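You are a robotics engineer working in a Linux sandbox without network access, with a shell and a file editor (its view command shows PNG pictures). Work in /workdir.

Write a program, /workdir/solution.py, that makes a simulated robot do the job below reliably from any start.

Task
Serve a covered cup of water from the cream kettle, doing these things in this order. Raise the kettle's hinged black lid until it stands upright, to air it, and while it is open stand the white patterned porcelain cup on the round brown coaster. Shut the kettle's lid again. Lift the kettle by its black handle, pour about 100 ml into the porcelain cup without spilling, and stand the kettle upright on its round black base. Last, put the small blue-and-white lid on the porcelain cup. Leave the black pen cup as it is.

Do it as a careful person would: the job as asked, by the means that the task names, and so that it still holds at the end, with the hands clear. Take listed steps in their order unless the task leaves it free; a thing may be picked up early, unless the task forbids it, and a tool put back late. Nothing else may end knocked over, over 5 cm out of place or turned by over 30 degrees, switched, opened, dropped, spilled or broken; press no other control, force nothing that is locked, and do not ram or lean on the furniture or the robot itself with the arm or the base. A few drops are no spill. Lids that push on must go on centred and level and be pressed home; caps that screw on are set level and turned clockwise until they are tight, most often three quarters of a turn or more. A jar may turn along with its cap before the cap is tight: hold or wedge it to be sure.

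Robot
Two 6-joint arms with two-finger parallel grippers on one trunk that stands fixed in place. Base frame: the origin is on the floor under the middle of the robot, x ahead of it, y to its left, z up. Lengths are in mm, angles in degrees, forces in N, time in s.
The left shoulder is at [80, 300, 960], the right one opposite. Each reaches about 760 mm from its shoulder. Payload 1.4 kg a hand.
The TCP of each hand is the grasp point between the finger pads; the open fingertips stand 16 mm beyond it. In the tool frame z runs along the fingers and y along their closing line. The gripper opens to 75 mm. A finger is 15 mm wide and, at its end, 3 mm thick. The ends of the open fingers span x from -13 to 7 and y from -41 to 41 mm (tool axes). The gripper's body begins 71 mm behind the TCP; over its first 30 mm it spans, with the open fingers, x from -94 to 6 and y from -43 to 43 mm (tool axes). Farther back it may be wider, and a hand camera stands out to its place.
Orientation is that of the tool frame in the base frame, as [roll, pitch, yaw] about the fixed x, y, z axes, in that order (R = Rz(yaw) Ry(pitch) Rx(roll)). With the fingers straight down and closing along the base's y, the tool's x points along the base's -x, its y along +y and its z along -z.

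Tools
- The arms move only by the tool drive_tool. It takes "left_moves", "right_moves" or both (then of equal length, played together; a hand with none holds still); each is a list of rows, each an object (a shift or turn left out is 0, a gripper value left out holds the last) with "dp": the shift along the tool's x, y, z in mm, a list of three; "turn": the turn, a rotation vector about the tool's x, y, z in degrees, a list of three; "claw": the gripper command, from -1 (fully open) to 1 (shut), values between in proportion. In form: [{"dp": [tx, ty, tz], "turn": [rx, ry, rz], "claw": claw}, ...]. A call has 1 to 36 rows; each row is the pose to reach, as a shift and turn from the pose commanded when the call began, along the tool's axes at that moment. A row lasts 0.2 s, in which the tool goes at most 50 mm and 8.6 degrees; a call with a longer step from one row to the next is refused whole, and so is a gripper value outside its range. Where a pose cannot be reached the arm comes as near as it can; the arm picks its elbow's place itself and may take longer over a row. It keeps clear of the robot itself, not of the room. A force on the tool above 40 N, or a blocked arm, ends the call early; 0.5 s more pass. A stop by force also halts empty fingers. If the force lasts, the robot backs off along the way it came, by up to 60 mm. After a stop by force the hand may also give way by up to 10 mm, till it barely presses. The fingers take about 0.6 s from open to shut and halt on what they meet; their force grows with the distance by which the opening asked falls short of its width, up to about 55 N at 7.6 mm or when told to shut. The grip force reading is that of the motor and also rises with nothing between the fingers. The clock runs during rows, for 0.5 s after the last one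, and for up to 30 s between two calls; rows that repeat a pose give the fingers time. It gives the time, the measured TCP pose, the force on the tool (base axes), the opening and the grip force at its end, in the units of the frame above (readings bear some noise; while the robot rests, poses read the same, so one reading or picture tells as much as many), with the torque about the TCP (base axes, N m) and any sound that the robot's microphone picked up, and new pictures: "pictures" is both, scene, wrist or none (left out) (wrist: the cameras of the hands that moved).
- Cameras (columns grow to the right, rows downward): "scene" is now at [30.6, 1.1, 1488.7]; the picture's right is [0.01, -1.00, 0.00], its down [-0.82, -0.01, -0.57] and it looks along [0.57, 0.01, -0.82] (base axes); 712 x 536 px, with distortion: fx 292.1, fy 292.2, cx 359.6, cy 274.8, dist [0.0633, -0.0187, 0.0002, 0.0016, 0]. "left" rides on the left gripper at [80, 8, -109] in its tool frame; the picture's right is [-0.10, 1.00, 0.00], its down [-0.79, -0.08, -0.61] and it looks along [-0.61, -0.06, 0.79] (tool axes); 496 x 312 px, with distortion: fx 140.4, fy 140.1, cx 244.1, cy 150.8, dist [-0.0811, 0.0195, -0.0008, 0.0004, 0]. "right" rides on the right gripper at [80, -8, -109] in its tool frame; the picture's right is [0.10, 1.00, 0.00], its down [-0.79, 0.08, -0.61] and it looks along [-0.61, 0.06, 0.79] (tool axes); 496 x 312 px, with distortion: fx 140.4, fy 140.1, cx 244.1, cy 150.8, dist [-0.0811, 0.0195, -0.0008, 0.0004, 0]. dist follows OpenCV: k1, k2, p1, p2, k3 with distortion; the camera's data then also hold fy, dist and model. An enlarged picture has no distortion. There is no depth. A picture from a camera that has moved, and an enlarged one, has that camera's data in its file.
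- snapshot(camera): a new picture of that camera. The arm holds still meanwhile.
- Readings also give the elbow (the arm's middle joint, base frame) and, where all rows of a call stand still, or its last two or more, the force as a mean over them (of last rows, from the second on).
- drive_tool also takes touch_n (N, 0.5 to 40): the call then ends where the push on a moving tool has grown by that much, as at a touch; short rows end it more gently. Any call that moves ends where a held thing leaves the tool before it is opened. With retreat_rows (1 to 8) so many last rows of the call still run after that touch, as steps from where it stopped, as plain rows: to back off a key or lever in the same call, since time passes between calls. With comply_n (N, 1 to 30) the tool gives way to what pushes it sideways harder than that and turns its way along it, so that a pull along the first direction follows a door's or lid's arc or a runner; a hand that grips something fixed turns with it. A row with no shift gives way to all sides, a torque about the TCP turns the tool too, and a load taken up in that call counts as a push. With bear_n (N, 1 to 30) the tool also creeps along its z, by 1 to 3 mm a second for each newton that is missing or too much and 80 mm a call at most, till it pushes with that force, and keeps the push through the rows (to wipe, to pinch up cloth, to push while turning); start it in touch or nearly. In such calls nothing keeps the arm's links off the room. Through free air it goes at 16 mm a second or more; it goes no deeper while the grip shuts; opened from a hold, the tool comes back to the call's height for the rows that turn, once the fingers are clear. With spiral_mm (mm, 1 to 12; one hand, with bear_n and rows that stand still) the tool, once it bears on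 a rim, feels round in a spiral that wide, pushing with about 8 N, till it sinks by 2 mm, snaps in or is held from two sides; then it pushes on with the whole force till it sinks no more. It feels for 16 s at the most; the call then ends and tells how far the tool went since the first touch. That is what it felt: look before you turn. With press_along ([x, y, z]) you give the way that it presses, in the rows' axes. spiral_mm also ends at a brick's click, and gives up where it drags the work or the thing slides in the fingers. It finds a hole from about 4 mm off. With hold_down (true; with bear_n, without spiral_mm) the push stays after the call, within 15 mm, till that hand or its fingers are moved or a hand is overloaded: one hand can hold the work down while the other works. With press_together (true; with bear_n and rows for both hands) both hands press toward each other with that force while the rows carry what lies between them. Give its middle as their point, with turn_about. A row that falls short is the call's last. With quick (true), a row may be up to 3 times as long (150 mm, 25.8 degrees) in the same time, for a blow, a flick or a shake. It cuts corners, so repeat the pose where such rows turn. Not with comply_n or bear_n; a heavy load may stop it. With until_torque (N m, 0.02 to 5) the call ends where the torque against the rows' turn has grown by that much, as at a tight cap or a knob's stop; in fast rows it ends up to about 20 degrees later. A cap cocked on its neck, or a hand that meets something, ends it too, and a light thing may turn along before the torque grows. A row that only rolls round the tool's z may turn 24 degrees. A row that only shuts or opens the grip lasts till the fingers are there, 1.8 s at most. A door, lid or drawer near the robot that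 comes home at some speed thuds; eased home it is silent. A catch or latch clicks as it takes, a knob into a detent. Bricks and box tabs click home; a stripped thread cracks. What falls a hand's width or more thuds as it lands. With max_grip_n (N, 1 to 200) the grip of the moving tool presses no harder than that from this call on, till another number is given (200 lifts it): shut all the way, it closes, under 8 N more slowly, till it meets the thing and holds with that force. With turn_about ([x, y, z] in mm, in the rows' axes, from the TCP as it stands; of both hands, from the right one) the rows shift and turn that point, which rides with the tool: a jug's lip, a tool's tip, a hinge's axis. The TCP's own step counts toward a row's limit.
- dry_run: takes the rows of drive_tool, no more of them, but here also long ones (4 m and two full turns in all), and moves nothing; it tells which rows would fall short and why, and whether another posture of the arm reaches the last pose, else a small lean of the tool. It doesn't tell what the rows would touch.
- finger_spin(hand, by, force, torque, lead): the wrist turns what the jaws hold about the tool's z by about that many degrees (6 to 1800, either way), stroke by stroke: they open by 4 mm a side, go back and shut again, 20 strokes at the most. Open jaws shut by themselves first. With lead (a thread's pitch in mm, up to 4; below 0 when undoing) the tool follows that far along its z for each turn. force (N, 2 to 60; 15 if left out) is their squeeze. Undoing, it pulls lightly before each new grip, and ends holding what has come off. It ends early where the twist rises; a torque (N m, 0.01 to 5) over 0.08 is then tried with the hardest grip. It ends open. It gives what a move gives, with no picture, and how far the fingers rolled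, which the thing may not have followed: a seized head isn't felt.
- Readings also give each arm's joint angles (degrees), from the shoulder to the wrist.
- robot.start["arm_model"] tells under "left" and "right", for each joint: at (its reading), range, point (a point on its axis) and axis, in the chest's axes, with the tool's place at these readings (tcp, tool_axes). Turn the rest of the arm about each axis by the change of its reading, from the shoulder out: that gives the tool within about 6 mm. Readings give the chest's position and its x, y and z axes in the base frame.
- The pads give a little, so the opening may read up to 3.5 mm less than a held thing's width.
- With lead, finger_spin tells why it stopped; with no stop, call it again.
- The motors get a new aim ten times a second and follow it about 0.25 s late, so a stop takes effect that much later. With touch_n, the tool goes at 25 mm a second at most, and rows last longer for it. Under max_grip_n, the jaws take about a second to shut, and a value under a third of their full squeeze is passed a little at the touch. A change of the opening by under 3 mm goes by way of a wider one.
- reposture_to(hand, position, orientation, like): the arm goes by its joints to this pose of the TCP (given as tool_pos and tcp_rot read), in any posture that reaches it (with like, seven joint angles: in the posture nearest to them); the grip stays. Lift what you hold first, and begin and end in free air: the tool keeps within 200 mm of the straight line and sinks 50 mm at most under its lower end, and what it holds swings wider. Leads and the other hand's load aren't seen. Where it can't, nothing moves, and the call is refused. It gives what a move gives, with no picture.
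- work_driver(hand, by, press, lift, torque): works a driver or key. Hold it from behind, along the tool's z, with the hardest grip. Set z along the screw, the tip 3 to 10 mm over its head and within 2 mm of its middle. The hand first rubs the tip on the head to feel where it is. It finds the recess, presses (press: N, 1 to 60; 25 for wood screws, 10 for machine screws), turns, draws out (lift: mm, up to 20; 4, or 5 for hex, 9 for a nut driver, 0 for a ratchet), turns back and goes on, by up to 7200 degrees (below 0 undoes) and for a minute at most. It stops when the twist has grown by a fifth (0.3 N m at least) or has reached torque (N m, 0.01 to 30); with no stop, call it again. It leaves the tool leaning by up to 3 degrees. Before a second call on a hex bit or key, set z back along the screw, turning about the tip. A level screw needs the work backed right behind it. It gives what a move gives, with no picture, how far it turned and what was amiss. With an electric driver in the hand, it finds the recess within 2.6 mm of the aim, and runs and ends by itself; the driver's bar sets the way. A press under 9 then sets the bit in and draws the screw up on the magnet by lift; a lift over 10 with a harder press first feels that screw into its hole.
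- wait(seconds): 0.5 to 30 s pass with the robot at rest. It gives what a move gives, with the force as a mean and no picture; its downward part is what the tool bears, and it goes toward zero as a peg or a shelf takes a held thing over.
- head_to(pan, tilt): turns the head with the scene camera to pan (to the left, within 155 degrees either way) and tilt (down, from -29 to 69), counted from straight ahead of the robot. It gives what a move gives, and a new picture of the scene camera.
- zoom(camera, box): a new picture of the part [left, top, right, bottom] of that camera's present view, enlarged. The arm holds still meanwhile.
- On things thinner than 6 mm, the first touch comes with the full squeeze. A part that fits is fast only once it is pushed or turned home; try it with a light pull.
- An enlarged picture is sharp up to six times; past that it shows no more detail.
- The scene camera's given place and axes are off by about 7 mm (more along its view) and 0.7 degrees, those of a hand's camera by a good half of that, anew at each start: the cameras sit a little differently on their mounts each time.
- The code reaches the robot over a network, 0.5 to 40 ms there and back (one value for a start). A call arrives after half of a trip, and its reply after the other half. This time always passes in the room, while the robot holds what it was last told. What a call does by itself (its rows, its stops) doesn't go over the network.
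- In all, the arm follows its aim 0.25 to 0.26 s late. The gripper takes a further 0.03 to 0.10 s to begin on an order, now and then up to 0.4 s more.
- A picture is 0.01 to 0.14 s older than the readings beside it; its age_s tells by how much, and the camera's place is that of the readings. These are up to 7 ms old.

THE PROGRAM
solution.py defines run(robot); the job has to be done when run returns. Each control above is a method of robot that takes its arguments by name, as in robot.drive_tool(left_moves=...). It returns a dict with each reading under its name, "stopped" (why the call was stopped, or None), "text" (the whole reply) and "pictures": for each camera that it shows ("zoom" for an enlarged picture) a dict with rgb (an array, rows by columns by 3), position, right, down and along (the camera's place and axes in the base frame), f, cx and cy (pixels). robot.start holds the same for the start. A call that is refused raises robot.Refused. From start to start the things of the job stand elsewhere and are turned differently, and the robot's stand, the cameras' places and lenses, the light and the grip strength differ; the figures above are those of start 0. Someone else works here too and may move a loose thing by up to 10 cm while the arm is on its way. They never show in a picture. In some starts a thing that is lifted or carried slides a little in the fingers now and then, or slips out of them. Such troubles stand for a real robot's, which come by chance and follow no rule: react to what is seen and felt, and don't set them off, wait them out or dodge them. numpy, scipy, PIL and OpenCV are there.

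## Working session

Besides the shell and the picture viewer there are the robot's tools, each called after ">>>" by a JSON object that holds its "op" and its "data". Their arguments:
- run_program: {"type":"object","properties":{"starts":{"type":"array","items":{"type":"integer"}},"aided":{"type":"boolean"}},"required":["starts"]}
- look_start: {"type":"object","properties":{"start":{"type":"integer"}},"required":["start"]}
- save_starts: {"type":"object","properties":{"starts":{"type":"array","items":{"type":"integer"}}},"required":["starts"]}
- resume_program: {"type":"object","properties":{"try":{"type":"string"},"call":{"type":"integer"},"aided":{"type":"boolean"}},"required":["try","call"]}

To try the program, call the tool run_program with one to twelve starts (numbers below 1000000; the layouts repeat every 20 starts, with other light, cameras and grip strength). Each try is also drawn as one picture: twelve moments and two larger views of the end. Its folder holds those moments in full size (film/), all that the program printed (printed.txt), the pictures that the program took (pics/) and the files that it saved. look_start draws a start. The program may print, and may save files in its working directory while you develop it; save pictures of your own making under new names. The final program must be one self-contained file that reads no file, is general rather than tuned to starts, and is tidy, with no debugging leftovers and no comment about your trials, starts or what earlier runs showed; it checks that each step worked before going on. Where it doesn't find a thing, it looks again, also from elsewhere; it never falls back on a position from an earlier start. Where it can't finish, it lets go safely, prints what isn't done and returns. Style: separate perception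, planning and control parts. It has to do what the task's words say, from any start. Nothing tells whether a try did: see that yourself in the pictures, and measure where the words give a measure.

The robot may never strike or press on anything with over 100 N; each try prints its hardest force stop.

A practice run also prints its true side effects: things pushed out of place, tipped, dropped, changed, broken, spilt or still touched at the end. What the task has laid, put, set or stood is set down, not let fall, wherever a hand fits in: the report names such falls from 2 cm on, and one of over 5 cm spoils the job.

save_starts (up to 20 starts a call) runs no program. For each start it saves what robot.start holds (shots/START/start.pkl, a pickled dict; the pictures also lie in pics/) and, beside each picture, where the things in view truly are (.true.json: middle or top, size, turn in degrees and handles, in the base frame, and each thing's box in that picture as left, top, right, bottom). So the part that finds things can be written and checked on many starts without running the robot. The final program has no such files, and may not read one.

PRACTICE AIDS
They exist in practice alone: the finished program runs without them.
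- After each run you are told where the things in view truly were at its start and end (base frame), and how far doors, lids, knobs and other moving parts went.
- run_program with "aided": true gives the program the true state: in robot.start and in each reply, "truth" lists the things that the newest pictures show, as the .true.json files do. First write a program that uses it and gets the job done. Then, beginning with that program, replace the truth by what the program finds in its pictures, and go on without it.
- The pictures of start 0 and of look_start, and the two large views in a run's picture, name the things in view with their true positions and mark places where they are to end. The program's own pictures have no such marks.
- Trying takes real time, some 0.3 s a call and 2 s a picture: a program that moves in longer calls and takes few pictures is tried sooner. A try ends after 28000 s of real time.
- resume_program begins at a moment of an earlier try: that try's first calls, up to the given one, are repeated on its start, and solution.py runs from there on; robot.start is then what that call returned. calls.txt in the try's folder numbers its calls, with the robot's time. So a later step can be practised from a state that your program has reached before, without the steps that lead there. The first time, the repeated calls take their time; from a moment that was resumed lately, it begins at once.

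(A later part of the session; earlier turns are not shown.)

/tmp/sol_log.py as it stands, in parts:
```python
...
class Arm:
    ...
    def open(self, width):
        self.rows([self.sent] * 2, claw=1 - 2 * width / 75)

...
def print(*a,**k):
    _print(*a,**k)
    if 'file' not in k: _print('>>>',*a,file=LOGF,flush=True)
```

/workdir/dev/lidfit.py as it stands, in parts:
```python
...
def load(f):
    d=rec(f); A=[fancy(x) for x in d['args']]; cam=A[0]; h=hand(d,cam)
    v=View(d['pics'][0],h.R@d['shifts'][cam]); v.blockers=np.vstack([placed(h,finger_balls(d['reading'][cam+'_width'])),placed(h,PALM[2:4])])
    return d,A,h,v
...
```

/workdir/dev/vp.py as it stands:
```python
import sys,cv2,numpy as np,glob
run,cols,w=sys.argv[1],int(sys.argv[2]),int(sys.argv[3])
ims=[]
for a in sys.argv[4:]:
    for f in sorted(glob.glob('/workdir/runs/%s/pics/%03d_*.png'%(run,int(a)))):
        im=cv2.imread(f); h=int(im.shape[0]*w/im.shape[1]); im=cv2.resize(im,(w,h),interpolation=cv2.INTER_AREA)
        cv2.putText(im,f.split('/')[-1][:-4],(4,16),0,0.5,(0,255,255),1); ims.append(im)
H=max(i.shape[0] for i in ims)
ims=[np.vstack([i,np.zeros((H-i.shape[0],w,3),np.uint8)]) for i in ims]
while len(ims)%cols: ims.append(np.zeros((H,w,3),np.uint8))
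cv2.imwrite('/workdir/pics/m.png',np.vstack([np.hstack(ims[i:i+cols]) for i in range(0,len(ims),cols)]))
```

>>> {"op": "run_program", "data": {"starts": [427,422,424,425,426,428,429,430,433,434,438,423]}}

```text
start 427: the program ran to its end; ended at 423 s after 471 calls; force stops 0; side effects: none; picture: runs/065_start427/film.png
truly, at the start (base frame, mm): kettle lid middle [711.0, 267.0, 979.0], turned to -0.0 degrees (shut 0.0, open 82.0); porcelain cup middle [729.0, -81.0, 823.0], turned 67.0 degrees; coaster middle [529.0, 158.0, 784.0], turned -3.0 degrees; kettle middle [710.0, 239.0, 878.0], turned -90.0 degrees; kettle base top [800.0, 90.0, 797.0], turned 90.0 degrees; cup lid middle [553.0, -68.0, 796.0], turned -113.0 degrees; pen cup middle [615.0, -235.0, 836.0], turned -90.0 degrees; notebook middle [615.0, -285.0, 783.0], turned -90.0 degrees; kettle switch middle [613.0, 215.0, 802.0], turned to -0.0 degrees (shut 0.0, open 14.0); brass windmill middle [735.0, -350.0, 921.0], turned -125.0 degrees; windmill rotor middle [722.0, -341.0, 1011.0], turned to 0.0 degrees (shut 0.0, open 360.0); envelope middle [551.0, 709.0, 790.0], turned -110.0 degrees; envelope middle [550.0, 711.0, 794.0], turned -105.0 degrees; receipt pad middle [548.0, 713.0, 798.0], turned -98.0 degrees
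truly, at the end (base frame, mm): kettle lid middle [792.0, 89.0, 995.0], turned to -0.0 degrees (shut 0.0, open 82.0); porcelain cup middle [532.0, 160.0, 830.0], turned 100.0 degrees; coaster middle [529.0, 158.0, 784.0], turned -3.0 degrees; kettle middle [771.0, 71.0, 894.0], turned -140.0 degrees; cup lid middle [533.0, 160.0, 889.0], turned -89.0 degrees
truly, parts that move: kettle lid turns from 0 (shut) to 82 (open) degrees: -0 at the start, -0 to 82 on the way, -0 at the end; kettle switch turns from 0 (shut) to 14 (open) degrees: -0 at the start, -0 to -0 on the way, 0 at the end; windmill rotor turns from 0 (shut) to 360 (open) degrees: 0 at the start, 0 to 0 on the way, 0 at the end; remote cooler key slides from 0 (shut) to 3 (open) mm: -0 at the start, -0 to -0 on the way, -0 at the end; right top desk drawer slides from 0 (shut) to 360 (open) mm: 0 at the start, 0 to 0 on the way, 0 at the end
While trying to put the lid on the cup: stopped in row 4 (left hand): the held thing left the tool; the commanded pose is now the measured one.
Done: the covered cup holds about 105 ml.

start 422: the program ran to its end; ended at 374 s after 425 calls; force stops 0; side effects: none; picture: runs/065_start422/film.png
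truly, at the start (base frame, mm): kettle lid middle [711.0, 67.0, 979.0], turned to -0.0 degrees (shut 0.0, open 82.0); porcelain cup middle [697.0, -282.0, 823.0], turned 109.0 degrees; coaster middle [531.0, -144.0, 784.0], turned 5.0 degrees; kettle middle [710.0, 39.0, 878.0], turned -90.0 degrees; kettle base top [800.0, -110.0, 797.0], turned 90.0 degrees; cup lid middle [526.0, -287.0, 796.0], turned 94.0 degrees; pen cup middle [615.0, -435.0, 836.0], turned -90.0 degrees; receipt pad middle [548.0, 513.0, 798.0], turned -98.0 degrees; envelope middle [550.0, 511.0, 794.0], turned -105.0 degrees; envelope middle [551.0, 509.0, 790.0], turned -110.0 degrees; notebook middle [615.0, -485.0, 783.0], turned -90.0 degrees; kettle switch middle [613.0, 15.0, 802.0], turned to -0.0 degrees (shut 0.0, open 14.0); paper stack middle [684.0, 515.0, 784.0], turned -93.0 degrees; tissue roll middle [705.0, 562.0, 839.0], turned -90.0 degrees; brass windmill middle [735.0, -550.0, 921.0], turned -125.0 degrees; windmill rotor middle [722.0, -541.0, 1011.0], turned to 0.0 degrees (shut 0.0, open 360.0)
truly, at the end (base frame, mm): kettle lid middle [795.0, -112.0, 995.0], turned to -0.0 degrees (shut 0.0, open 82.0); porcelain cup middle [535.0, -141.0, 830.0], turned 122.0 degrees; coaster middle [531.0, -144.0, 784.0], turned 5.0 degrees; kettle middle [789.0, -139.0, 894.0], turned -102.0 degrees; cup lid middle [537.0, -138.0, 889.0], turned 110.0 degrees; receipt pad middle [548.0, 513.0, 798.0], turned -98.0 degrees; envelope middle [550.0, 511.0, 794.0], turned -105.0 degrees; envelope middle [551.0, 509.0, 790.0], turned -110.0 degrees; pen cup middle [615.0, -435.0, 836.0], turned -90.0 degrees
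truly, parts that move: kettle lid turns from 0 (shut) to 82 (open) degrees: -0 at the start, -0 to 82 on the way, -0 at the end; kettle switch turns from 0 (shut) to 14 (open) degrees: -0 at the start, -0 to -0 on the way, 0 at the end; windmill rotor turns from 0 (shut) to 360 (open) degrees: 0 at the start, 0 to 0 on the way, 0 at the end; right top desk drawer slides from 0 (shut) to 360 (open) mm: 0 at the start, 0 to 0 on the way, 0 at the end; remote cooler key slides from 0 (shut) to 3 (open) mm: -0 at the start, -0 to -0 on the way, -0 at the end; remote warmer key slides from 0 (shut) to 3 (open) mm: -0 at the start, -0 to -0 on the way, -0 at the end
Done: the covered cup holds about 100 ml.

start 424: the program ran to its end; ended at 235 s after 193 calls; force stops 0; side effects: none; picture: runs/065_start424/film.png
truly, at the start (base frame, mm): kettle lid middle [661.0, 167.0, 979.0], turned to -0.0 degrees (shut 0.0, open 82.0); porcelain cup middle [634.0, -179.0, 823.0], turned -77.0 degrees; coaster middle [550.0, -30.0, 784.0], turned -90.0 degrees; kettle middle [660.0, 139.0, 878.0], turned -90.0 degrees; kettle base top [750.0, -10.0, 797.0], turned 90.0 degrees; cup lid middle [500.0, -150.0, 796.0], turned 4.0 degrees; pen cup middle [565.0, -335.0, 836.0], turned -90.0 degrees; notebook middle [565.0, -385.0, 783.0], turned -90.0 degrees; kettle switch middle [563.0, 115.0, 802.0], turned to -0.0 degrees (shut 0.0, open 14.0); brass windmill middle [685.0, -450.0, 921.0], turned -125.0 degrees; windmill rotor middle [672.0, -441.0, 1011.0], turned to 0.0 degrees (shut 0.0, open 360.0); envelope middle [501.0, 609.0, 790.0], turned -110.0 degrees; envelope middle [500.0, 611.0, 794.0], turned -105.0 degrees; receipt pad middle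 [498.0, 613.0, 798.0], turned -98.0 degrees; paper stack middle [634.0, 615.0, 784.0], turned -93.0 degrees; tissue roll middle [655.0, 662.0, 839.0], turned -90.0 degrees
truly, at the end (base frame, mm): kettle lid middle [663.0, 112.0, 1036.0], turned to 82.0 degrees (shut 0.0, open 82.0); porcelain cup middle [553.0, -28.0, 830.0], turned -74.0 degrees; coaster middle [550.0, -30.0, 784.0], turned -90.0 degrees; kettle middle [661.0, 134.0, 878.0], turned -86.0 degrees; kettle base top [750.0, -10.0, 797.0], turned 90.0 degrees; cup lid middle [500.0, -150.0, 796.0], turned 4.0 degrees; pen cup middle [565.0, -335.0, 836.0], turned -90.0 degrees; notebook middle [565.0, -385.0, 783.0], turned -90.0 degrees; receipt pad middle [498.0, 613.0, 798.0], turned -98.0 degrees; envelope middle [500.0, 611.0, 794.0], turned -105.0 degrees; envelope middle [501.0, 609.0, 790.0], turned -110.0 degrees; windmill rotor middle [672.0, -441.0, 1011.0], turned to 0.0 degrees (shut 0.0, open 360.0)
truly, parts that move: kettle lid turns from 0 (shut) to 82 (open) degrees: -0 at the start, -0 to 82 on the way, 82 at the end; kettle switch turns from 0 (shut) to 14 (open) degrees: -0 at the start, -0 to -0 on the way, 0 at the end; windmill rotor turns from 0 (shut) to 360 (open) degrees: 0 at the start, 0 to 0 on the way, 0 at the end; right top desk drawer slides from 0 (shut) to 360 (open) mm: 0 at the start, 0 to 0 on the way, 0 at the end
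While trying to shut the kettle's lid: the kettle is not to be seen.
While trying to shut the kettle's lid: the kettle is not to be seen.
While trying to shut the kettle's lid: the kettle is not to be seen.
While trying to shut the kettle's lid: the kettle is not to be seen.
While trying to shut the kettle's lid: the kettle is not to be seen.
While trying to shut the kettle's lid: the kettle is not to be seen.
Stopped, because 6 tries to shut the kettle's lid failed. Not done: shut the kettle's lid; pour the water; stand the kettle on its base; put the lid on the cup.

start 425: the program ran to its end; ended at 346 s after 403 calls; force stops 0; side effects: none; picture: runs/065_start425/film.png
truly, at the start (base frame, mm): kettle lid middle [661.0, 117.0, 979.0], turned to -0.0 degrees (shut 0.0, open 82.0); porcelain cup middle [698.0, -235.0, 823.0], turned 35.0 degrees; coaster middle [550.0, -80.0, 784.0], turned -90.0 degrees; kettle middle [660.0, 89.0, 878.0], turned -90.0 degrees; kettle base top [750.0, -60.0, 797.0], turned 90.0 degrees; cup lid middle [518.0, -214.0, 796.0], turned 8.0 degrees; pen cup middle [565.0, -385.0, 836.0], turned -90.0 degrees; notebook middle [565.0, -435.0, 783.0], turned -90.0 degrees; receipt pad middle [498.0, 563.0, 798.0], turned -98.0 degrees; envelope middle [500.0, 561.0, 794.0], turned -105.0 degrees; envelope middle [501.0, 559.0, 790.0], turned -110.0 degrees; kettle switch middle [563.0, 65.0, 802.0], turned to -0.0 degrees (shut 0.0, open 14.0); brass windmill middle [685.0, -500.0, 921.0], turned -125.0 degrees; windmill rotor middle [672.0, -491.0, 1011.0], turned to 0.0 degrees (shut 0.0, open 360.0); paper stack middle [634.0, 565.0, 784.0], turned -93.0 degrees; tissue roll middle [655.0, 612.0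, 839.0], turned -90.0 degrees
truly, at the end (base frame, mm): kettle lid middle [752.0, -62.0, 995.0], turned to -0.0 degrees (shut 0.0, open 82.0); porcelain cup middle [556.0, -77.0, 830.0], turned 52.0 degrees; coaster middle [550.0, -80.0, 784.0], turned -90.0 degrees; kettle middle [757.0, -90.0, 894.0], turned -80.0 degrees; cup lid middle [556.0, -76.0, 889.0], turned 22.0 degrees; pen cup middle [565.0, -385.0, 836.0], turned -90.0 degrees; receipt pad middle [498.0, 563.0, 798.0], turned -98.0 degrees; envelope middle [500.0, 561.0, 794.0], turned -105.0 degrees; envelope middle [501.0, 559.0, 790.0], turned -110.0 degrees; notebook middle [565.0, -435.0, 783.0], turned -90.0 degrees; windmill rotor middle [672.0, -491.0, 1011.0], turned to 0.0 degrees (shut 0.0, open 360.0)
truly, parts that move: kettle lid turns from 0 (shut) to 82 (open) degrees: -0 at the start, -0 to 82 on the way, -0 at the end; kettle switch turns from 0 (shut) to 14 (open) degrees: -0 at the start, -0 to -0 on the way, 0 at the end; windmill rotor turns from 0 (shut) to 360 (open) degrees: 0 at the start, 0 to 0 on the way, 0 at the end; remote cooler key slides from 0 (shut) to 3 (open) mm: -0 at the start, -0 to -0 on the way, -0 at the end; remote warmer key slides from 0 (shut) to 3 (open) mm: -0 at the start, -0 to -0 on the way, -0 at the end; right top desk drawer slides from 0 (shut) to 360 (open) mm: 0 at the start, 0 to 0 on the way, 0 at the end
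Done: the covered cup holds about 105 ml.

start 426: the program ran to its end; ended at 439 s after 473 calls; force stops 0; side effects: none; picture: runs/065_start426/film.png
truly, at the start (base frame, mm): kettle lid middle [711.0, 267.0, 979.0], turned to -0.0 degrees (shut 0.0, open 82.0); porcelain cup middle [664.0, -100.0, 823.0], turned 47.0 degrees; coaster middle [551.0, 41.0, 784.0], turned -10.0 degrees; kettle middle [710.0, 239.0, 878.0], turned -90.0 degrees; kettle base top [800.0, 90.0, 797.0], turned 90.0 degrees; cup lid middle [527.0, -96.0, 796.0], turned 109.0 degrees; pen cup middle [615.0, -235.0, 836.0], turned -90.0 degrees; notebook middle [615.0, -285.0, 783.0], turned -90.0 degrees; kettle switch middle [613.0, 215.0, 802.0], turned to -0.0 degrees (shut 0.0, open 14.0); brass windmill middle [735.0, -350.0, 921.0], turned -125.0 degrees; windmill rotor middle [722.0, -341.0, 1011.0], turned to 0.0 degrees (shut 0.0, open 360.0); right shallow desk drawer middle [735.0, -245.0, 661.0], slid to 0.0 (shut 0.0, open 360.0); envelope middle [551.0, 709.0, 790.0], turned -110.0 degrees; envelope middle [550.0, 711.0, 794.0], turned -105.0 degrees; receipt pad middle [548.0, 713.0, 798.0], turned -98.0 degrees
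truly, at the end (base frame, mm): kettle lid middle [795.0, 86.0, 995.0], turned to -0.0 degrees (shut 0.0, open 82.0); porcelain cup middle [554.0, 44.0, 830.0], turned 59.0 degrees; coaster middle [551.0, 41.0, 784.0], turned -10.0 degrees; kettle middle [774.0, 68.0, 894.0], turned -140.0 degrees; cup lid middle [555.0, 44.0, 889.0], turned 122.0 degrees
truly, parts that move: kettle lid turns from 0 (shut) to 82 (open) degrees: -0 at the start, -0 to 82 on the way, -0 at the end; kettle switch turns from 0 (shut) to 14 (open) degrees: -0 at the start, -0 to -0 on the way, 0 at the end; windmill rotor turns from 0 (shut) to 360 (open) degrees: 0 at the start, 0 to 0 on the way, 0 at the end; right shallow desk drawer slides from 0 (shut) to 360 (open) mm: 0 at the start, 0 to 0 on the way, 0 at the end; right top desk drawer slides from 0 (shut) to 360 (open) mm: 0 at the start, 0 to 0 on the way, 0 at the end; remote cooler key slides from 0 (shut) to 3 (open) mm: -0 at the start, -0 to -0 on the way, -0 at the end
Done: the covered cup holds about 104 ml.

start 428: the program ran to its end; ended at 444 s after 477 calls; force stops 0; side effects: none; picture: runs/065_start428/film.png
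truly, at the start (base frame, mm): kettle lid middle [611.0, 367.0, 979.0], turned to -0.0 degrees (shut 0.0, open 82.0); porcelain cup middle [600.0, 15.0, 823.0], turned -70.0 degrees; coaster middle [500.0, 170.0, 784.0], turned -90.0 degrees; kettle middle [610.0, 339.0, 878.0], turned -90.0 degrees; kettle base top [826.0, 207.0, 797.0], turned -53.0 degrees; cup lid middle [486.0, 16.0, 796.0], turned -120.0 degrees; notebook middle [515.0, -185.0, 783.0], turned -90.0 degrees; pen cup middle [515.0, -135.0, 836.0], turned -90.0 degrees; brass windmill middle [635.0, -250.0, 921.0], turned -125.0 degrees; windmill rotor middle [622.0, -241.0, 1011.0], turned to 0.0 degrees (shut 0.0, open 360.0); receipt pad middle [448.0, 813.0, 798.0], turned -98.0 degrees; envelope middle [450.0, 811.0, 794.0], turned -105.0 degrees; envelope middle [451.0, 809.0, 790.0], turned -110.0 degrees; guardian lion middle [735.0, -354.0, 907.0], turned 2.0 degrees; right shallow desk drawer middle [635.0, -145.0, 661.0], slid to 0.0 (shut 0.0, open 360.0); sample album middle [775.0, -300.0, 807.0], turned -93.0 degrees
truly, at the end (base frame, mm): kettle lid middle [819.0, 204.0, 995.0], turned to -0.0 degrees (shut 0.0, open 82.0); porcelain cup middle [506.0, 169.0, 830.0], turned -64.0 degrees; coaster middle [500.0, 170.0, 784.0], turned -90.0 degrees; kettle middle [798.0, 186.0, 894.0], turned -139.0 degrees; cup lid middle [508.0, 170.0, 889.0], turned -103.0 degrees; windmill rotor middle [622.0, -241.0, 1011.0], turned to 0.0 degrees (shut 0.0, open 360.0); notebook middle [515.0, -185.0, 783.0], turned -90.0 degrees; pen cup middle [515.0, -135.0, 836.0], turned -90.0 degrees
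truly, parts that move: kettle lid turns from 0 (shut) to 82 (open) degrees: -0 at the start, -0 to 82 on the way, -0 at the end; windmill rotor turns from 0 (shut) to 360 (open) degrees: 0 at the start, 0 to 0 on the way, 0 at the end; right shallow desk drawer slides from 0 (shut) to 360 (open) mm: 0 at the start, 0 to 0 on the way, 0 at the end; kettle switch turns from 0 (shut) to 14 (open) degrees: -0 at the start, -0 to -0 on the way, 0 at the end; right top desk drawer slides from 0 (shut) to 360 (open) mm: 0 at the start, 0 to 0 on the way, 0 at the end; wide desk drawer slides from 0 (shut) to 320 (open) mm: 0 at the start, 0 to 0 on the way, 0 at the end; remote cooler key slides from 0 (shut) to 3 (open) mm: -0 at the start, -0 to -0 on the way, -0 at the end; remote warmer key slides from 0 (shut) to 3 (open) mm: -0 at the start, -0 to -0 on the way, -0 at the end
Done: the covered cup holds about 98 ml.

start 429: the program ran to its end; ended at 349 s after 406 calls; force stops 0; side effects: none; picture: runs/065_start429/film.png
truly, at the start (base frame, mm): kettle lid middle [711.0, 67.0, 979.0], turned to -0.0 degrees (shut 0.0, open 82.0); porcelain cup middle [737.0, -267.0, 823.0], turned -54.0 degrees; coaster middle [541.0, -110.0, 784.0], turned -15.0 degrees; kettle middle [710.0, 39.0, 878.0], turned -90.0 degrees; kettle base top [800.0, -110.0, 797.0], turned 90.0 degrees; cup lid middle [564.0, -258.0, 796.0], turned -162.0 degrees; pen cup middle [615.0, -435.0, 836.0], turned -90.0 degrees; receipt pad middle [548.0, 513.0, 798.0], turned -98.0 degrees; envelope middle [550.0, 511.0, 794.0], turned -105.0 degrees; envelope middle [551.0, 509.0, 790.0], turned -110.0 degrees; notebook middle [615.0, -485.0, 783.0], turned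 -90.0 degrees; kettle switch middle [613.0, 15.0, 802.0], turned to -0.0 degrees (shut 0.0, open 14.0); paper stack middle [684.0, 515.0, 784.0], turned -93.0 degrees; tissue roll middle [705.0, 562.0, 839.0], turned -90.0 degrees; brass windmill middle [735.0, -550.0, 921.0], turned -125.0 degrees; windmill rotor middle [722.0, -541.0, 1011.0], turned to 0.0 degrees (shut 0.0, open 360.0)
truly, at the end (base frame, mm): kettle lid middle [798.0, -113.0, 995.0], turned to -0.0 degrees (shut 0.0, open 82.0); porcelain cup middle [544.0, -107.0, 830.0], turned -37.0 degrees; coaster middle [541.0, -110.0, 784.0], turned -15.0 degrees; kettle middle [792.0, -141.0, 894.0], turned -101.0 degrees; cup lid middle [546.0, -105.0, 889.0], turned -146.0 degrees; receipt pad middle [548.0, 513.0, 798.0], turned -98.0 degrees; envelope middle [550.0, 511.0, 794.0], turned -105.0 degrees; envelope middle [551.0, 509.0, 790.0], turned -110.0 degrees; pen cup middle [615.0, -435.0, 836.0], turned -90.0 degrees
truly, parts that move: kettle lid turns from 0 (shut) to 82 (open) degrees: -0 at the start, -0 to 82 on the way, -0 at the end; kettle switch turns from 0 (shut) to 14 (open) degrees: -0 at the start, -0 to -0 on the way, 0 at the end; windmill rotor turns from 0 (shut) to 360 (open) degrees: 0 at the start, 0 to 0 on the way, 0 at the end; remote cooler key slides from 0 (shut) to 3 (open) mm: -0 at the start, -0 to -0 on the way, -0 at the end; remote warmer key slides from 0 (shut) to 3 (open) mm: -0 at the start, -0 to -0 on the way, -0 at the end; right top desk drawer slides from 0 (shut) to 360 (open) mm: 0 at the start, 0 to 0 on the way, 0 at the end
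Done: the covered cup holds about 107 ml.

start 430: the program ran to its end; ended at 351 s after 405 calls; force stops 0; side effects: none; picture: runs/065_start430/film.png
truly, at the start (base frame, mm): kettle lid middle [661.0, 117.0, 979.0], turned to -0.0 degrees (shut 0.0, open 82.0); porcelain cup middle [716.0, -235.0, 823.0], turned 155.0 degrees; coaster middle [549.0, -111.0, 784.0], turned 80.0 degrees; kettle middle [660.0, 89.0, 878.0], turned -90.0 degrees; kettle base top [750.0, -60.0, 797.0], turned 90.0 degrees; cup lid middle [536.0, -250.0, 796.0], turned -2.0 degrees; pen cup middle [565.0, -385.0, 836.0], turned -90.0 degrees; notebook middle [565.0, -435.0, 783.0], turned -90.0 degrees; receipt pad middle [498.0, 563.0, 798.0], turned -98.0 degrees; envelope middle [500.0, 561.0, 794.0], turned -105.0 degrees; envelope middle [501.0, 559.0, 790.0], turned -110.0 degrees; kettle switch middle [563.0, 65.0, 802.0], turned to -0.0 degrees (shut 0.0, open 14.0); brass windmill middle [685.0, -500.0, 921.0], turned -125.0 degrees; windmill rotor middle [672.0, -491.0, 1011.0], turned to 0.0 degrees (shut 0.0, open 360.0); paper stack middle [634.0, 565.0, 784.0], turned -93.0 degrees; tissue roll middle [655.0, 612.0, 839.0], turned -90.0 degrees
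truly, at the end (base frame, mm): kettle lid middle [751.0, -63.0, 995.0], turned to -0.0 degrees (shut 0.0, open 82.0); porcelain cup middle [552.0, -107.0, 830.0], turned 171.0 degrees; coaster middle [549.0, -111.0, 784.0], turned 80.0 degrees; kettle middle [755.0, -91.0, 894.0], turned -81.0 degrees; cup lid middle [554.0, -105.0, 889.0], turned 12.0 degrees; pen cup middle [565.0, -385.0, 836.0], turned -90.0 degrees; receipt pad middle [498.0, 563.0, 798.0], turned -98.0 degrees; envelope middle [500.0, 561.0, 794.0], turned -105.0 degrees; envelope middle [501.0, 559.0, 790.0], turned -110.0 degrees; notebook middle [565.0, -435.0, 783.0], turned -90.0 degrees; windmill rotor middle [672.0, -491.0, 1011.0], turned to 0.0 degrees (shut 0.0, open 360.0)
truly, parts that move: kettle lid turns from 0 (shut) to 82 (open) degrees: -0 at the start, -0 to 82 on the way, -0 at the end; kettle switch turns from 0 (shut) to 14 (open) degrees: -0 at the start, -0 to -0 on the way, 0 at the end; windmill rotor turns from 0 (shut) to 360 (open) degrees: 0 at the start, 0 to 0 on the way, 0 at the end; remote warmer key slides from 0 (shut) to 3 (open) mm: -0 at the start, -0 to -0 on the way, -0 at the end; remote cooler key slides from 0 (shut) to 3 (open) mm: -0 at the start, -0 to -0 on the way, -0 at the end; right top desk drawer slides from 0 (shut) to 360 (open) mm: 0 at the start, 0 to 0 on the way, 0 at the end
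Done: the covered cup holds about 102 ml.

start 433: the program ran to its end; ended at 380 s after 430 calls; force stops 0; side effects: none; picture: runs/065_start433/film.png
truly, at the start (base frame, mm): kettle lid middle [711.0, 67.0, 979.0], turned to -0.0 degrees (shut 0.0, open 82.0); porcelain cup middle [734.0, -268.0, 823.0], turned 21.0 degrees; coaster middle [537.0, -108.0, 784.0], turned 97.0 degrees; kettle middle [710.0, 39.0, 878.0], turned -90.0 degrees; kettle base top [800.0, -110.0, 797.0], turned 90.0 degrees; cup lid middle [557.0, -269.0, 796.0], turned 0.0 degrees; pen cup middle [615.0, -435.0, 836.0], turned -90.0 degrees; receipt pad middle [548.0, 513.0, 798.0], turned -98.0 degrees; envelope middle [550.0, 511.0, 794.0], turned -105.0 degrees; envelope middle [551.0, 509.0, 790.0], turned -110.0 degrees; notebook middle [615.0, -485.0, 783.0], turned -90.0 degrees; kettle switch middle [613.0, 15.0, 802.0], turned to -0.0 degrees (shut 0.0, open 14.0); paper stack middle [684.0, 515.0, 784.0], turned -93.0 degrees; tissue roll middle [705.0, 562.0, 839.0], turned -90.0 degrees; brass windmill middle [735.0, -550.0, 921.0], turned -125.0 degrees; windmill rotor middle [722.0, -541.0, 1011.0], turned to 0.0 degrees (shut 0.0, open 360.0)
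truly, at the end (base frame, mm): kettle lid middle [796.0, -112.0, 995.0], turned to -0.0 degrees (shut 0.0, open 82.0); porcelain cup middle [540.0, -107.0, 830.0], turned 41.0 degrees; coaster middle [537.0, -108.0, 784.0], turned 97.0 degrees; kettle middle [786.0, -139.0, 894.0], turned -109.0 degrees; cup lid middle [543.0, -104.0, 889.0], turned 19.0 degrees; receipt pad middle [548.0, 513.0, 798.0], turned -98.0 degrees; envelope middle [550.0, 511.0, 794.0], turned -105.0 degrees; envelope middle [551.0, 509.0, 790.0], turned -110.0 degrees; pen cup middle [615.0, -435.0, 836.0], turned -90.0 degrees
truly, parts that move: kettle lid turns from 0 (shut) to 82 (open) degrees: -0 at the start, -0 to 82 on the way, -0 at the end; kettle switch turns from 0 (shut) to 14 (open) degrees: -0 at the start, -0 to -0 on the way, 0 at the end; windmill rotor turns from 0 (shut) to 360 (open) degrees: 0 at the start, 0 to 0 on the way, 0 at the end; right shallow desk drawer slides from 0 (shut) to 360 (open) mm: 0 at the start, 0 to 0 on the way, 0 at the end; remote cooler key slides from 0 (shut) to 3 (open) mm: -0 at the start, -0 to -0 on the way, -0 at the end; right top desk drawer slides from 0 (shut) to 360 (open) mm: 0 at the start, 0 to 0 on the way, 0 at the end
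Done: the covered cup holds about 103 ml.

start 434: the program ran to its end; ended at 400 s after 449 calls; force stops 0; side effects: none; picture: runs/065_start434/film.png
truly, at the start (base frame, mm): kettle lid middle [711.0, 67.0, 979.0], turned to -0.0 degrees (shut 0.0, open 82.0); porcelain cup middle [765.0, -258.0, 823.0], turned 174.0 degrees; coaster middle [528.0, -121.0, 784.0], turned -142.0 degrees; kettle middle [710.0, 39.0, 878.0], turned -90.0 degrees; kettle base top [800.0, -110.0, 797.0], turned 90.0 degrees; cup lid middle [575.0, -276.0, 796.0], turned 7.0 degrees; pen cup middle [615.0, -435.0, 836.0], turned -90.0 degrees; receipt pad middle [548.0, 513.0, 798.0], turned -98.0 degrees; envelope middle [550.0, 511.0, 794.0], turned -105.0 degrees; envelope middle [551.0, 509.0, 790.0], turned -110.0 degrees; notebook middle [615.0, -485.0, 783.0], turned -90.0 degrees; kettle switch middle [613.0, 15.0, 802.0], turned to -0.0 degrees (shut 0.0, open 14.0); paper stack middle [684.0, 515.0, 784.0], turned -93.0 degrees; tissue roll middle [705.0, 562.0, 839.0], turned -90.0 degrees; brass windmill middle [735.0, -550.0, 921.0], turned -125.0 degrees; windmill rotor middle [722.0, -541.0, 1011.0], turned to 0.0 degrees (shut 0.0, open 360.0)
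truly, at the end (base frame, mm): kettle lid middle [796.0, -113.0, 995.0], turned to -0.0 degrees (shut 0.0, open 82.0); porcelain cup middle [530.0, -127.0, 830.0], turned -158.0 degrees; coaster middle [528.0, -121.0, 784.0], turned -142.0 degrees; kettle middle [786.0, -139.0, 894.0], turned -110.0 degrees; cup lid middle [530.0, -126.0, 889.0], turned 24.0 degrees; receipt pad middle [548.0, 513.0, 798.0], turned -98.0 degrees; envelope middle [550.0, 511.0, 794.0], turned -105.0 degrees; envelope middle [551.0, 509.0, 790.0], turned -110.0 degrees; pen cup middle [615.0, -435.0, 836.0], turned -90.0 degrees
truly, parts that move: kettle lid turns from 0 (shut) to 82 (open) degrees: -0 at the start, -0 to 82 on the way, -0 at the end; kettle switch turns from 0 (shut) to 14 (open) degrees: -0 at the start, -0 to -0 on the way, 0 at the end; windmill rotor turns from 0 (shut) to 360 (open) degrees: 0 at the start, 0 to 0 on the way, 0 at the end; right shallow desk drawer slides from 0 (shut) to 360 (open) mm: 0 at the start, 0 to 0 on the way, 0 at the end; remote cooler key slides from 0 (shut) to 3 (open) mm: -0 at the start, -0 to -0 on the way, -0 at the end; right top desk drawer slides from 0 (shut) to 360 (open) mm: 0 at the start, 0 to 0 on the way, 0 at the end
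While trying to shut the kettle's lid: the right arm does not reach.
Done: the covered cup holds about 104 ml.

start 438: the program ran to its end; ended at 366 s after 412 calls; force stops 0; side effects: none; picture: runs/065_start438/film.png
truly, at the start (base frame, mm): kettle lid middle [711.0, 67.0, 979.0], turned to -0.0 degrees (shut 0.0, open 82.0); porcelain cup middle [747.0, -291.0, 823.0], turned 48.0 degrees; coaster middle [531.0, -105.0, 784.0], turned -27.0 degrees; kettle middle [710.0, 39.0, 878.0], turned -90.0 degrees; kettle base top [800.0, -110.0, 797.0], turned 90.0 degrees; cup lid middle [581.0, -281.0, 796.0], turned -8.0 degrees; pen cup middle [615.0, -435.0, 836.0], turned -90.0 degrees; receipt pad middle [548.0, 513.0, 798.0], turned -98.0 degrees; envelope middle [550.0, 511.0, 794.0], turned -105.0 degrees; envelope middle [551.0, 509.0, 790.0], turned -110.0 degrees; notebook middle [615.0, -485.0, 783.0], turned -90.0 degrees; kettle switch middle [613.0, 15.0, 802.0], turned to -0.0 degrees (shut 0.0, open 14.0); paper stack middle [684.0, 515.0, 784.0], turned -93.0 degrees; tissue roll middle [705.0, 562.0, 839.0], turned -90.0 degrees; brass windmill middle [735.0, -550.0, 921.0], turned -125.0 degrees; windmill rotor middle [722.0, -541.0, 1011.0], turned to 0.0 degrees (shut 0.0, open 360.0)
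truly, at the end (base frame, mm): kettle lid middle [796.0, -114.0, 995.0], turned to -0.0 degrees (shut 0.0, open 82.0); porcelain cup middle [536.0, -101.0, 830.0], turned 71.0 degrees; coaster middle [531.0, -105.0, 784.0], turned -27.0 degrees; kettle middle [790.0, -141.0, 894.0], turned -101.0 degrees; cup lid middle [536.0, -101.0, 889.0], turned 14.0 degrees; receipt pad middle [548.0, 513.0, 798.0], turned -98.0 degrees; envelope middle [550.0, 511.0, 794.0], turned -105.0 degrees; envelope middle [551.0, 509.0, 790.0], turned -110.0 degrees; pen cup middle [615.0, -435.0, 836.0], turned -90.0 degrees
truly, parts that move: kettle lid turns from 0 (shut) to 82 (open) degrees: -0 at the start, -0 to 82 on the way, -0 at the end; kettle switch turns from 0 (shut) to 14 (open) degrees: -0 at the start, -0 to -0 on the way, 0 at the end; windmill rotor turns from 0 (shut) to 360 (open) degrees: 0 at the start, 0 to 0 on the way, 0 at the end; remote cooler key slides from 0 (shut) to 3 (open) mm: -0 at the start, -0 to -0 on the way, -0 at the end; remote warmer key slides from 0 (shut) to 3 (open) mm: -0 at the start, -0 to -0 on the way, -0 at the end; right top desk drawer slides from 0 (shut) to 360 (open) mm: 0 at the start, 0 to 0 on the way, 0 at the end
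Done: the covered cup holds about 102 ml.

start 423: the program ran to its end; ended at 440 s after 468 calls; force stops 0; side effects: none; picture: runs/065_start423/film.png
truly, at the start (base frame, mm): kettle lid middle [661.0, 317.0, 979.0], turned to -0.0 degrees (shut 0.0, open 82.0); porcelain cup middle [626.0, 38.0, 823.0], turned 7.0 degrees; coaster middle [480.0, 161.0, 784.0], turned -138.0 degrees; kettle middle [660.0, 289.0, 878.0], turned -90.0 degrees; kettle base top [790.0, 74.0, 797.0], turned 180.0 degrees; cup lid middle [516.0, -15.0, 796.0], turned 9.0 degrees; kettle switch middle [563.0, 265.0, 802.0], turned to -0.0 degrees (shut 0.0, open 14.0); notebook middle [565.0, -235.0, 783.0], turned -90.0 degrees; pen cup middle [565.0, -185.0, 836.0], turned -90.0 degrees; brass windmill middle [685.0, -300.0, 921.0], turned -125.0 degrees; windmill rotor middle [672.0, -291.0, 1011.0], turned to 0.0 degrees (shut 0.0, open 360.0); guardian lion middle [785.0, -404.0, 907.0], turned 2.0 degrees; sample album middle [825.0, -350.0, 807.0], turned -93.0 degrees
truly, at the end (base frame, mm): kettle lid middle [786.0, 71.0, 995.0], turned to -0.0 degrees (shut 0.0, open 82.0); porcelain cup middle [483.0, 158.0, 830.0], turned 17.0 degrees; coaster middle [480.0, 161.0, 784.0], turned -138.0 degrees; kettle middle [764.0, 54.0, 894.0], turned -140.0 degrees; cup lid middle [486.0, 158.0, 889.0], turned 25.0 degrees; pen cup middle [565.0, -185.0, 836.0], turned -90.0 degrees; notebook middle [565.0, -235.0, 783.0], turned -90.0 degrees; windmill rotor middle [672.0, -291.0, 1011.0], turned to 0.0 degrees (shut 0.0, open 360.0)
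truly, parts that move: kettle lid turns from 0 (shut) to 82 (open) degrees: -0 at the start, -0 to 82 on the way, -0 at the end; kettle switch turns from 0 (shut) to 14 (open) degrees: -0 at the start, -0 to -0 on the way, 0 at the end; windmill rotor turns from 0 (shut) to 360 (open) degrees: 0 at the start, 0 to 0 on the way, 0 at the end; right top desk drawer slides from 0 (shut) to 360 (open) mm: 0 at the start, 0 to 0 on the way, 0 at the end; remote cooler key slides from 0 (shut) to 3 (open) mm: -0 at the start, -0 to -0 on the way, -0 at the end
Done: the covered cup holds about 95 ml.
```

```bash
cd /workdir && python3 - <<'E'
import json,glob,numpy as np
for f in sorted(glob.glob('runs/065_start424/pics/*.json')):
    d=json.load(open(f))
    print(f.split('/')[-1][:3], np.round(d['position']).astype(int).tolist(), round(d.get('f',0)), end=' | ')
E

```

```text
000 [318, 309, 994] 140 | 000 [319, -308, 994] 140 | 000 [40, 15, 1504] 330 | 002 [317, 309, 1094] 447 | 007 [319, -308, 1094] 450 | 011 [38, 0, 1499] 330 | 012 [38, 0, 1499] 484 | 013 [38, 0, 1499] 1116 | 014 [38, 0, 1499] 484 | 015 [38, 0, 1499] 3014 | 017 [38, 0, 1499] 484 | 018 [38, 0, 1499] 3562 | 019 [38, 0, 1499] 484 | 020 [38, 0, 1499] 3018 | 021 [38, 0, 1499] 484 | 022 [38, 0, 1499] 2867 | 024 [38, 0, 1499] 484 | 025 [38, 0, 1499] 2591 | 026 [38, 0, 1499] 1137 | 027 [38, 0, 1499] 3014 | 028 [38, 0, 1499] 3568 | 029 [38, 0, 1499] 3018 | 030 [38, 0, 1499] 484 | 031 [38, 0, 1499] 2824 | 032 [38, 0, 1499] 2591 | 036 [38, 0, 1499] 1137 | 037 [476, 202, 982] 134 | 041 [493, 185, 975] 143 | 043 [513, 184, 965] 134 | 059 [38, 0, 1499] 1137 | 060 [38, 0, 1499] 3014 | 061 [38, 0, 1499] 3568 | 062 [38, 0, 1499] 2966 | 063 [38, 0, 1499] 2871 | 064 [38, 0, 1499] 2591 | 068 [38, 0, 1499] 3014 | 069 [487,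 -216, 955] 283 | 072 [492, -220, 933] 329 | 076 [500, -219, 913] 321 | 091 [505, -215, 914] 231 | 092 [38, 0, 1499] 2279 | 093 [38, 0, 1499] 2966 | 098 [421, -70, 932] 230 | 099 [38, 0, 1499] 2119 | 100 [38, 0, 1499] 2966 | 102 [421, -70, 932] 230 | 103 [38, 0, 1499] 2117 | 104 [421, -70, 932] 370 | 113 [421, -65, 920] 230 | 114 [38, 0, 1499] 2143 | 115 [421, -65, 920] 358 | 129 [38, 0, 1499] 1144 | 130 [38, 0, 1499] 2824 | 131 [38, 0, 1499] 3568 | 132 [38, 0, 1499] 2966 | 133 [38, 0, 1499] 2824 | 134 [38, 0, 1499] 2591 | 138 [38, 0, 1499] 1144 | 139 [38, 0, 1499] 484 | 140 [38, 0, 1499] 1130 | 141 [38, 0, 1499] 1229 | 144 [38, 0, 1499] 1144 | 145 [38, 0, 1499] 2781 | 146 [38, 0, 1499] 3568 | 147 [38, 0, 1499] 2966 | 148 [38, 0, 1499] 2871 | 149 [38, 0, 1499] 2591 | 153 [38, 0, 1499] 1144 | 154 [38, 0, 1499] 484 | 155 [38, 0, 1499] 1130 | 156 [38, 0, 1499] 1229 | 159 [38, 0, 1499] 1144 | 160 [38, 0, 1499] 2781 | 161 [38, 0, 1499] 3568 | 162 [38, 0, 1499] 2966 | 163 [38, 0, 1499] 2871 | 164 [38, 0, 1499] 2591 | 168 [38, 0, 1499] 1144 | 169 [38, 0, 1499] 484 | 170 [38, 0, 1499] 1130 | 171 [38, 0, 1499] 1229 | 174 [38, 0, 1499] 1144 | 175 [38, 0, 1499] 2781 | 176 [38, 0, 1499] 3568 | 177 [38, 0, 1499] 2966 | 178 [38, 0, 1499] 2871 | 179 [38, 0, 1499] 2591 | 182 [38, 0, 1499] 1144 | 183 [38, 0, 1499] 484 | 185 [38, 0, 1499] 1130 | 186 [38, 0, 1499] 1229 | 189 [38, 0, 1499] 1144 | 190 [38, 0, 1499] 2781 | 191 [38, 0, 1499] 3568 | 192 [38, 0, 1499] 2966 | 193 [38, 0, 1499] 2871 | 194 [38, 0, 1499] 2591 | 197 [38, 0, 1499] 1144 | 198 [38, 0, 1499] 484 | 199 [38, 0, 1499] 1130 | 201 [38, 0, 1499] 1229 | 203 [38, 0, 1499] 1144 | 204 [38, 0, 1499] 2781 | 205 [38, 0, 1499] 3568 | 206 [38, 0, 1499] 2966 | 207 [38, 0, 1499] 2871 | 208 [38, 0, 1499] 2591 | 212 [38, 0, 1499] 1144 | 213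 [38, 0, 1499] 484 | 214 [38, 0, 1499] 1130 | 215 [38, 0, 1499] 1229 | 217 [38, 0, 1499] 1144 | 218 [38, 0, 1499] 2781 | 219 [38, 0, 1499] 3568 | 221 [38, 0, 1499] 2966 | 222 [38, 0, 1499] 2871 | 223 [38, 0, 1499] 2591 | 
```

View /workdir/runs/065_start424/film.png

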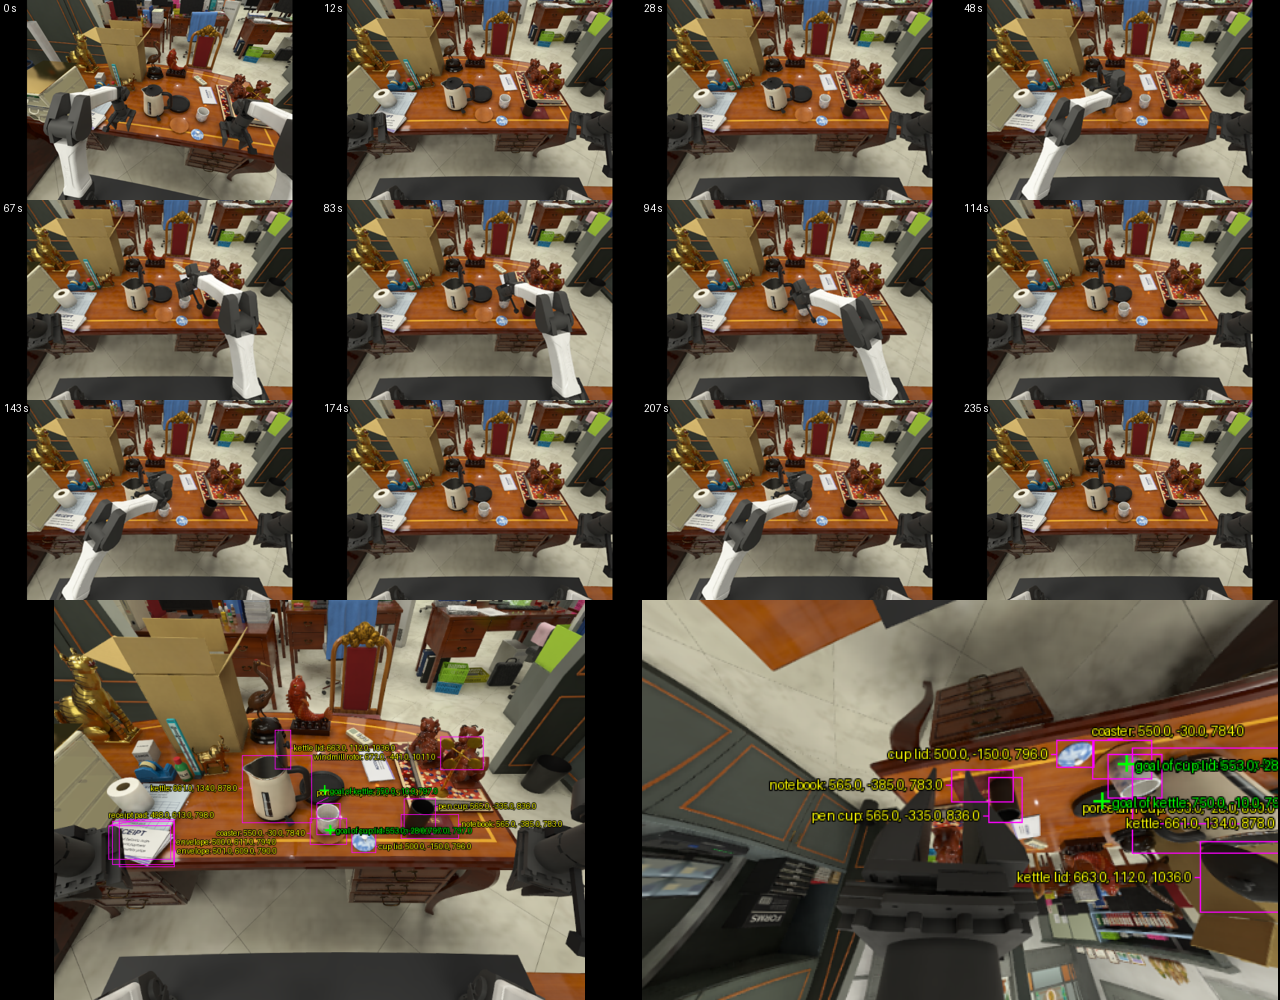

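```bash
cd /workdir && python3 dev/vp.py 065_start424 3 420 129 138 140 36 59 141; sed -n 112,140p runs/065_start424/calls.txt | tr '\n' ';'
```

```text
112 114.5 s zoom;113 114.7 s zoom;114 114.8 s zoom;115 115.0 s zoom;116 116.1 s drive_tool;117 122.8 s drive_tool;118 122.8 s zoom;119 123.2 s zoom;120 127.5 s zoom;121 127.9 s zoom;122 134.7 s drive_tool;123 134.7 s zoom;124 135.1 s zoom;125 135.2 s zoom;126 135.3 s zoom;127 135.4 s zoom;128 135.5 s zoom;129 136.6 s drive_tool;130 143.2 s drive_tool;131 143.2 s zoom;132 143.5 s zoom;133 147.1 s zoom;134 147.5 s zoom;135 154.2 s drive_tool;136 154.2 s zoom;137 154.6 s zoom;138 154.8 s zoom;139 154.9 s zoom;140 155.0 s zoom;
```

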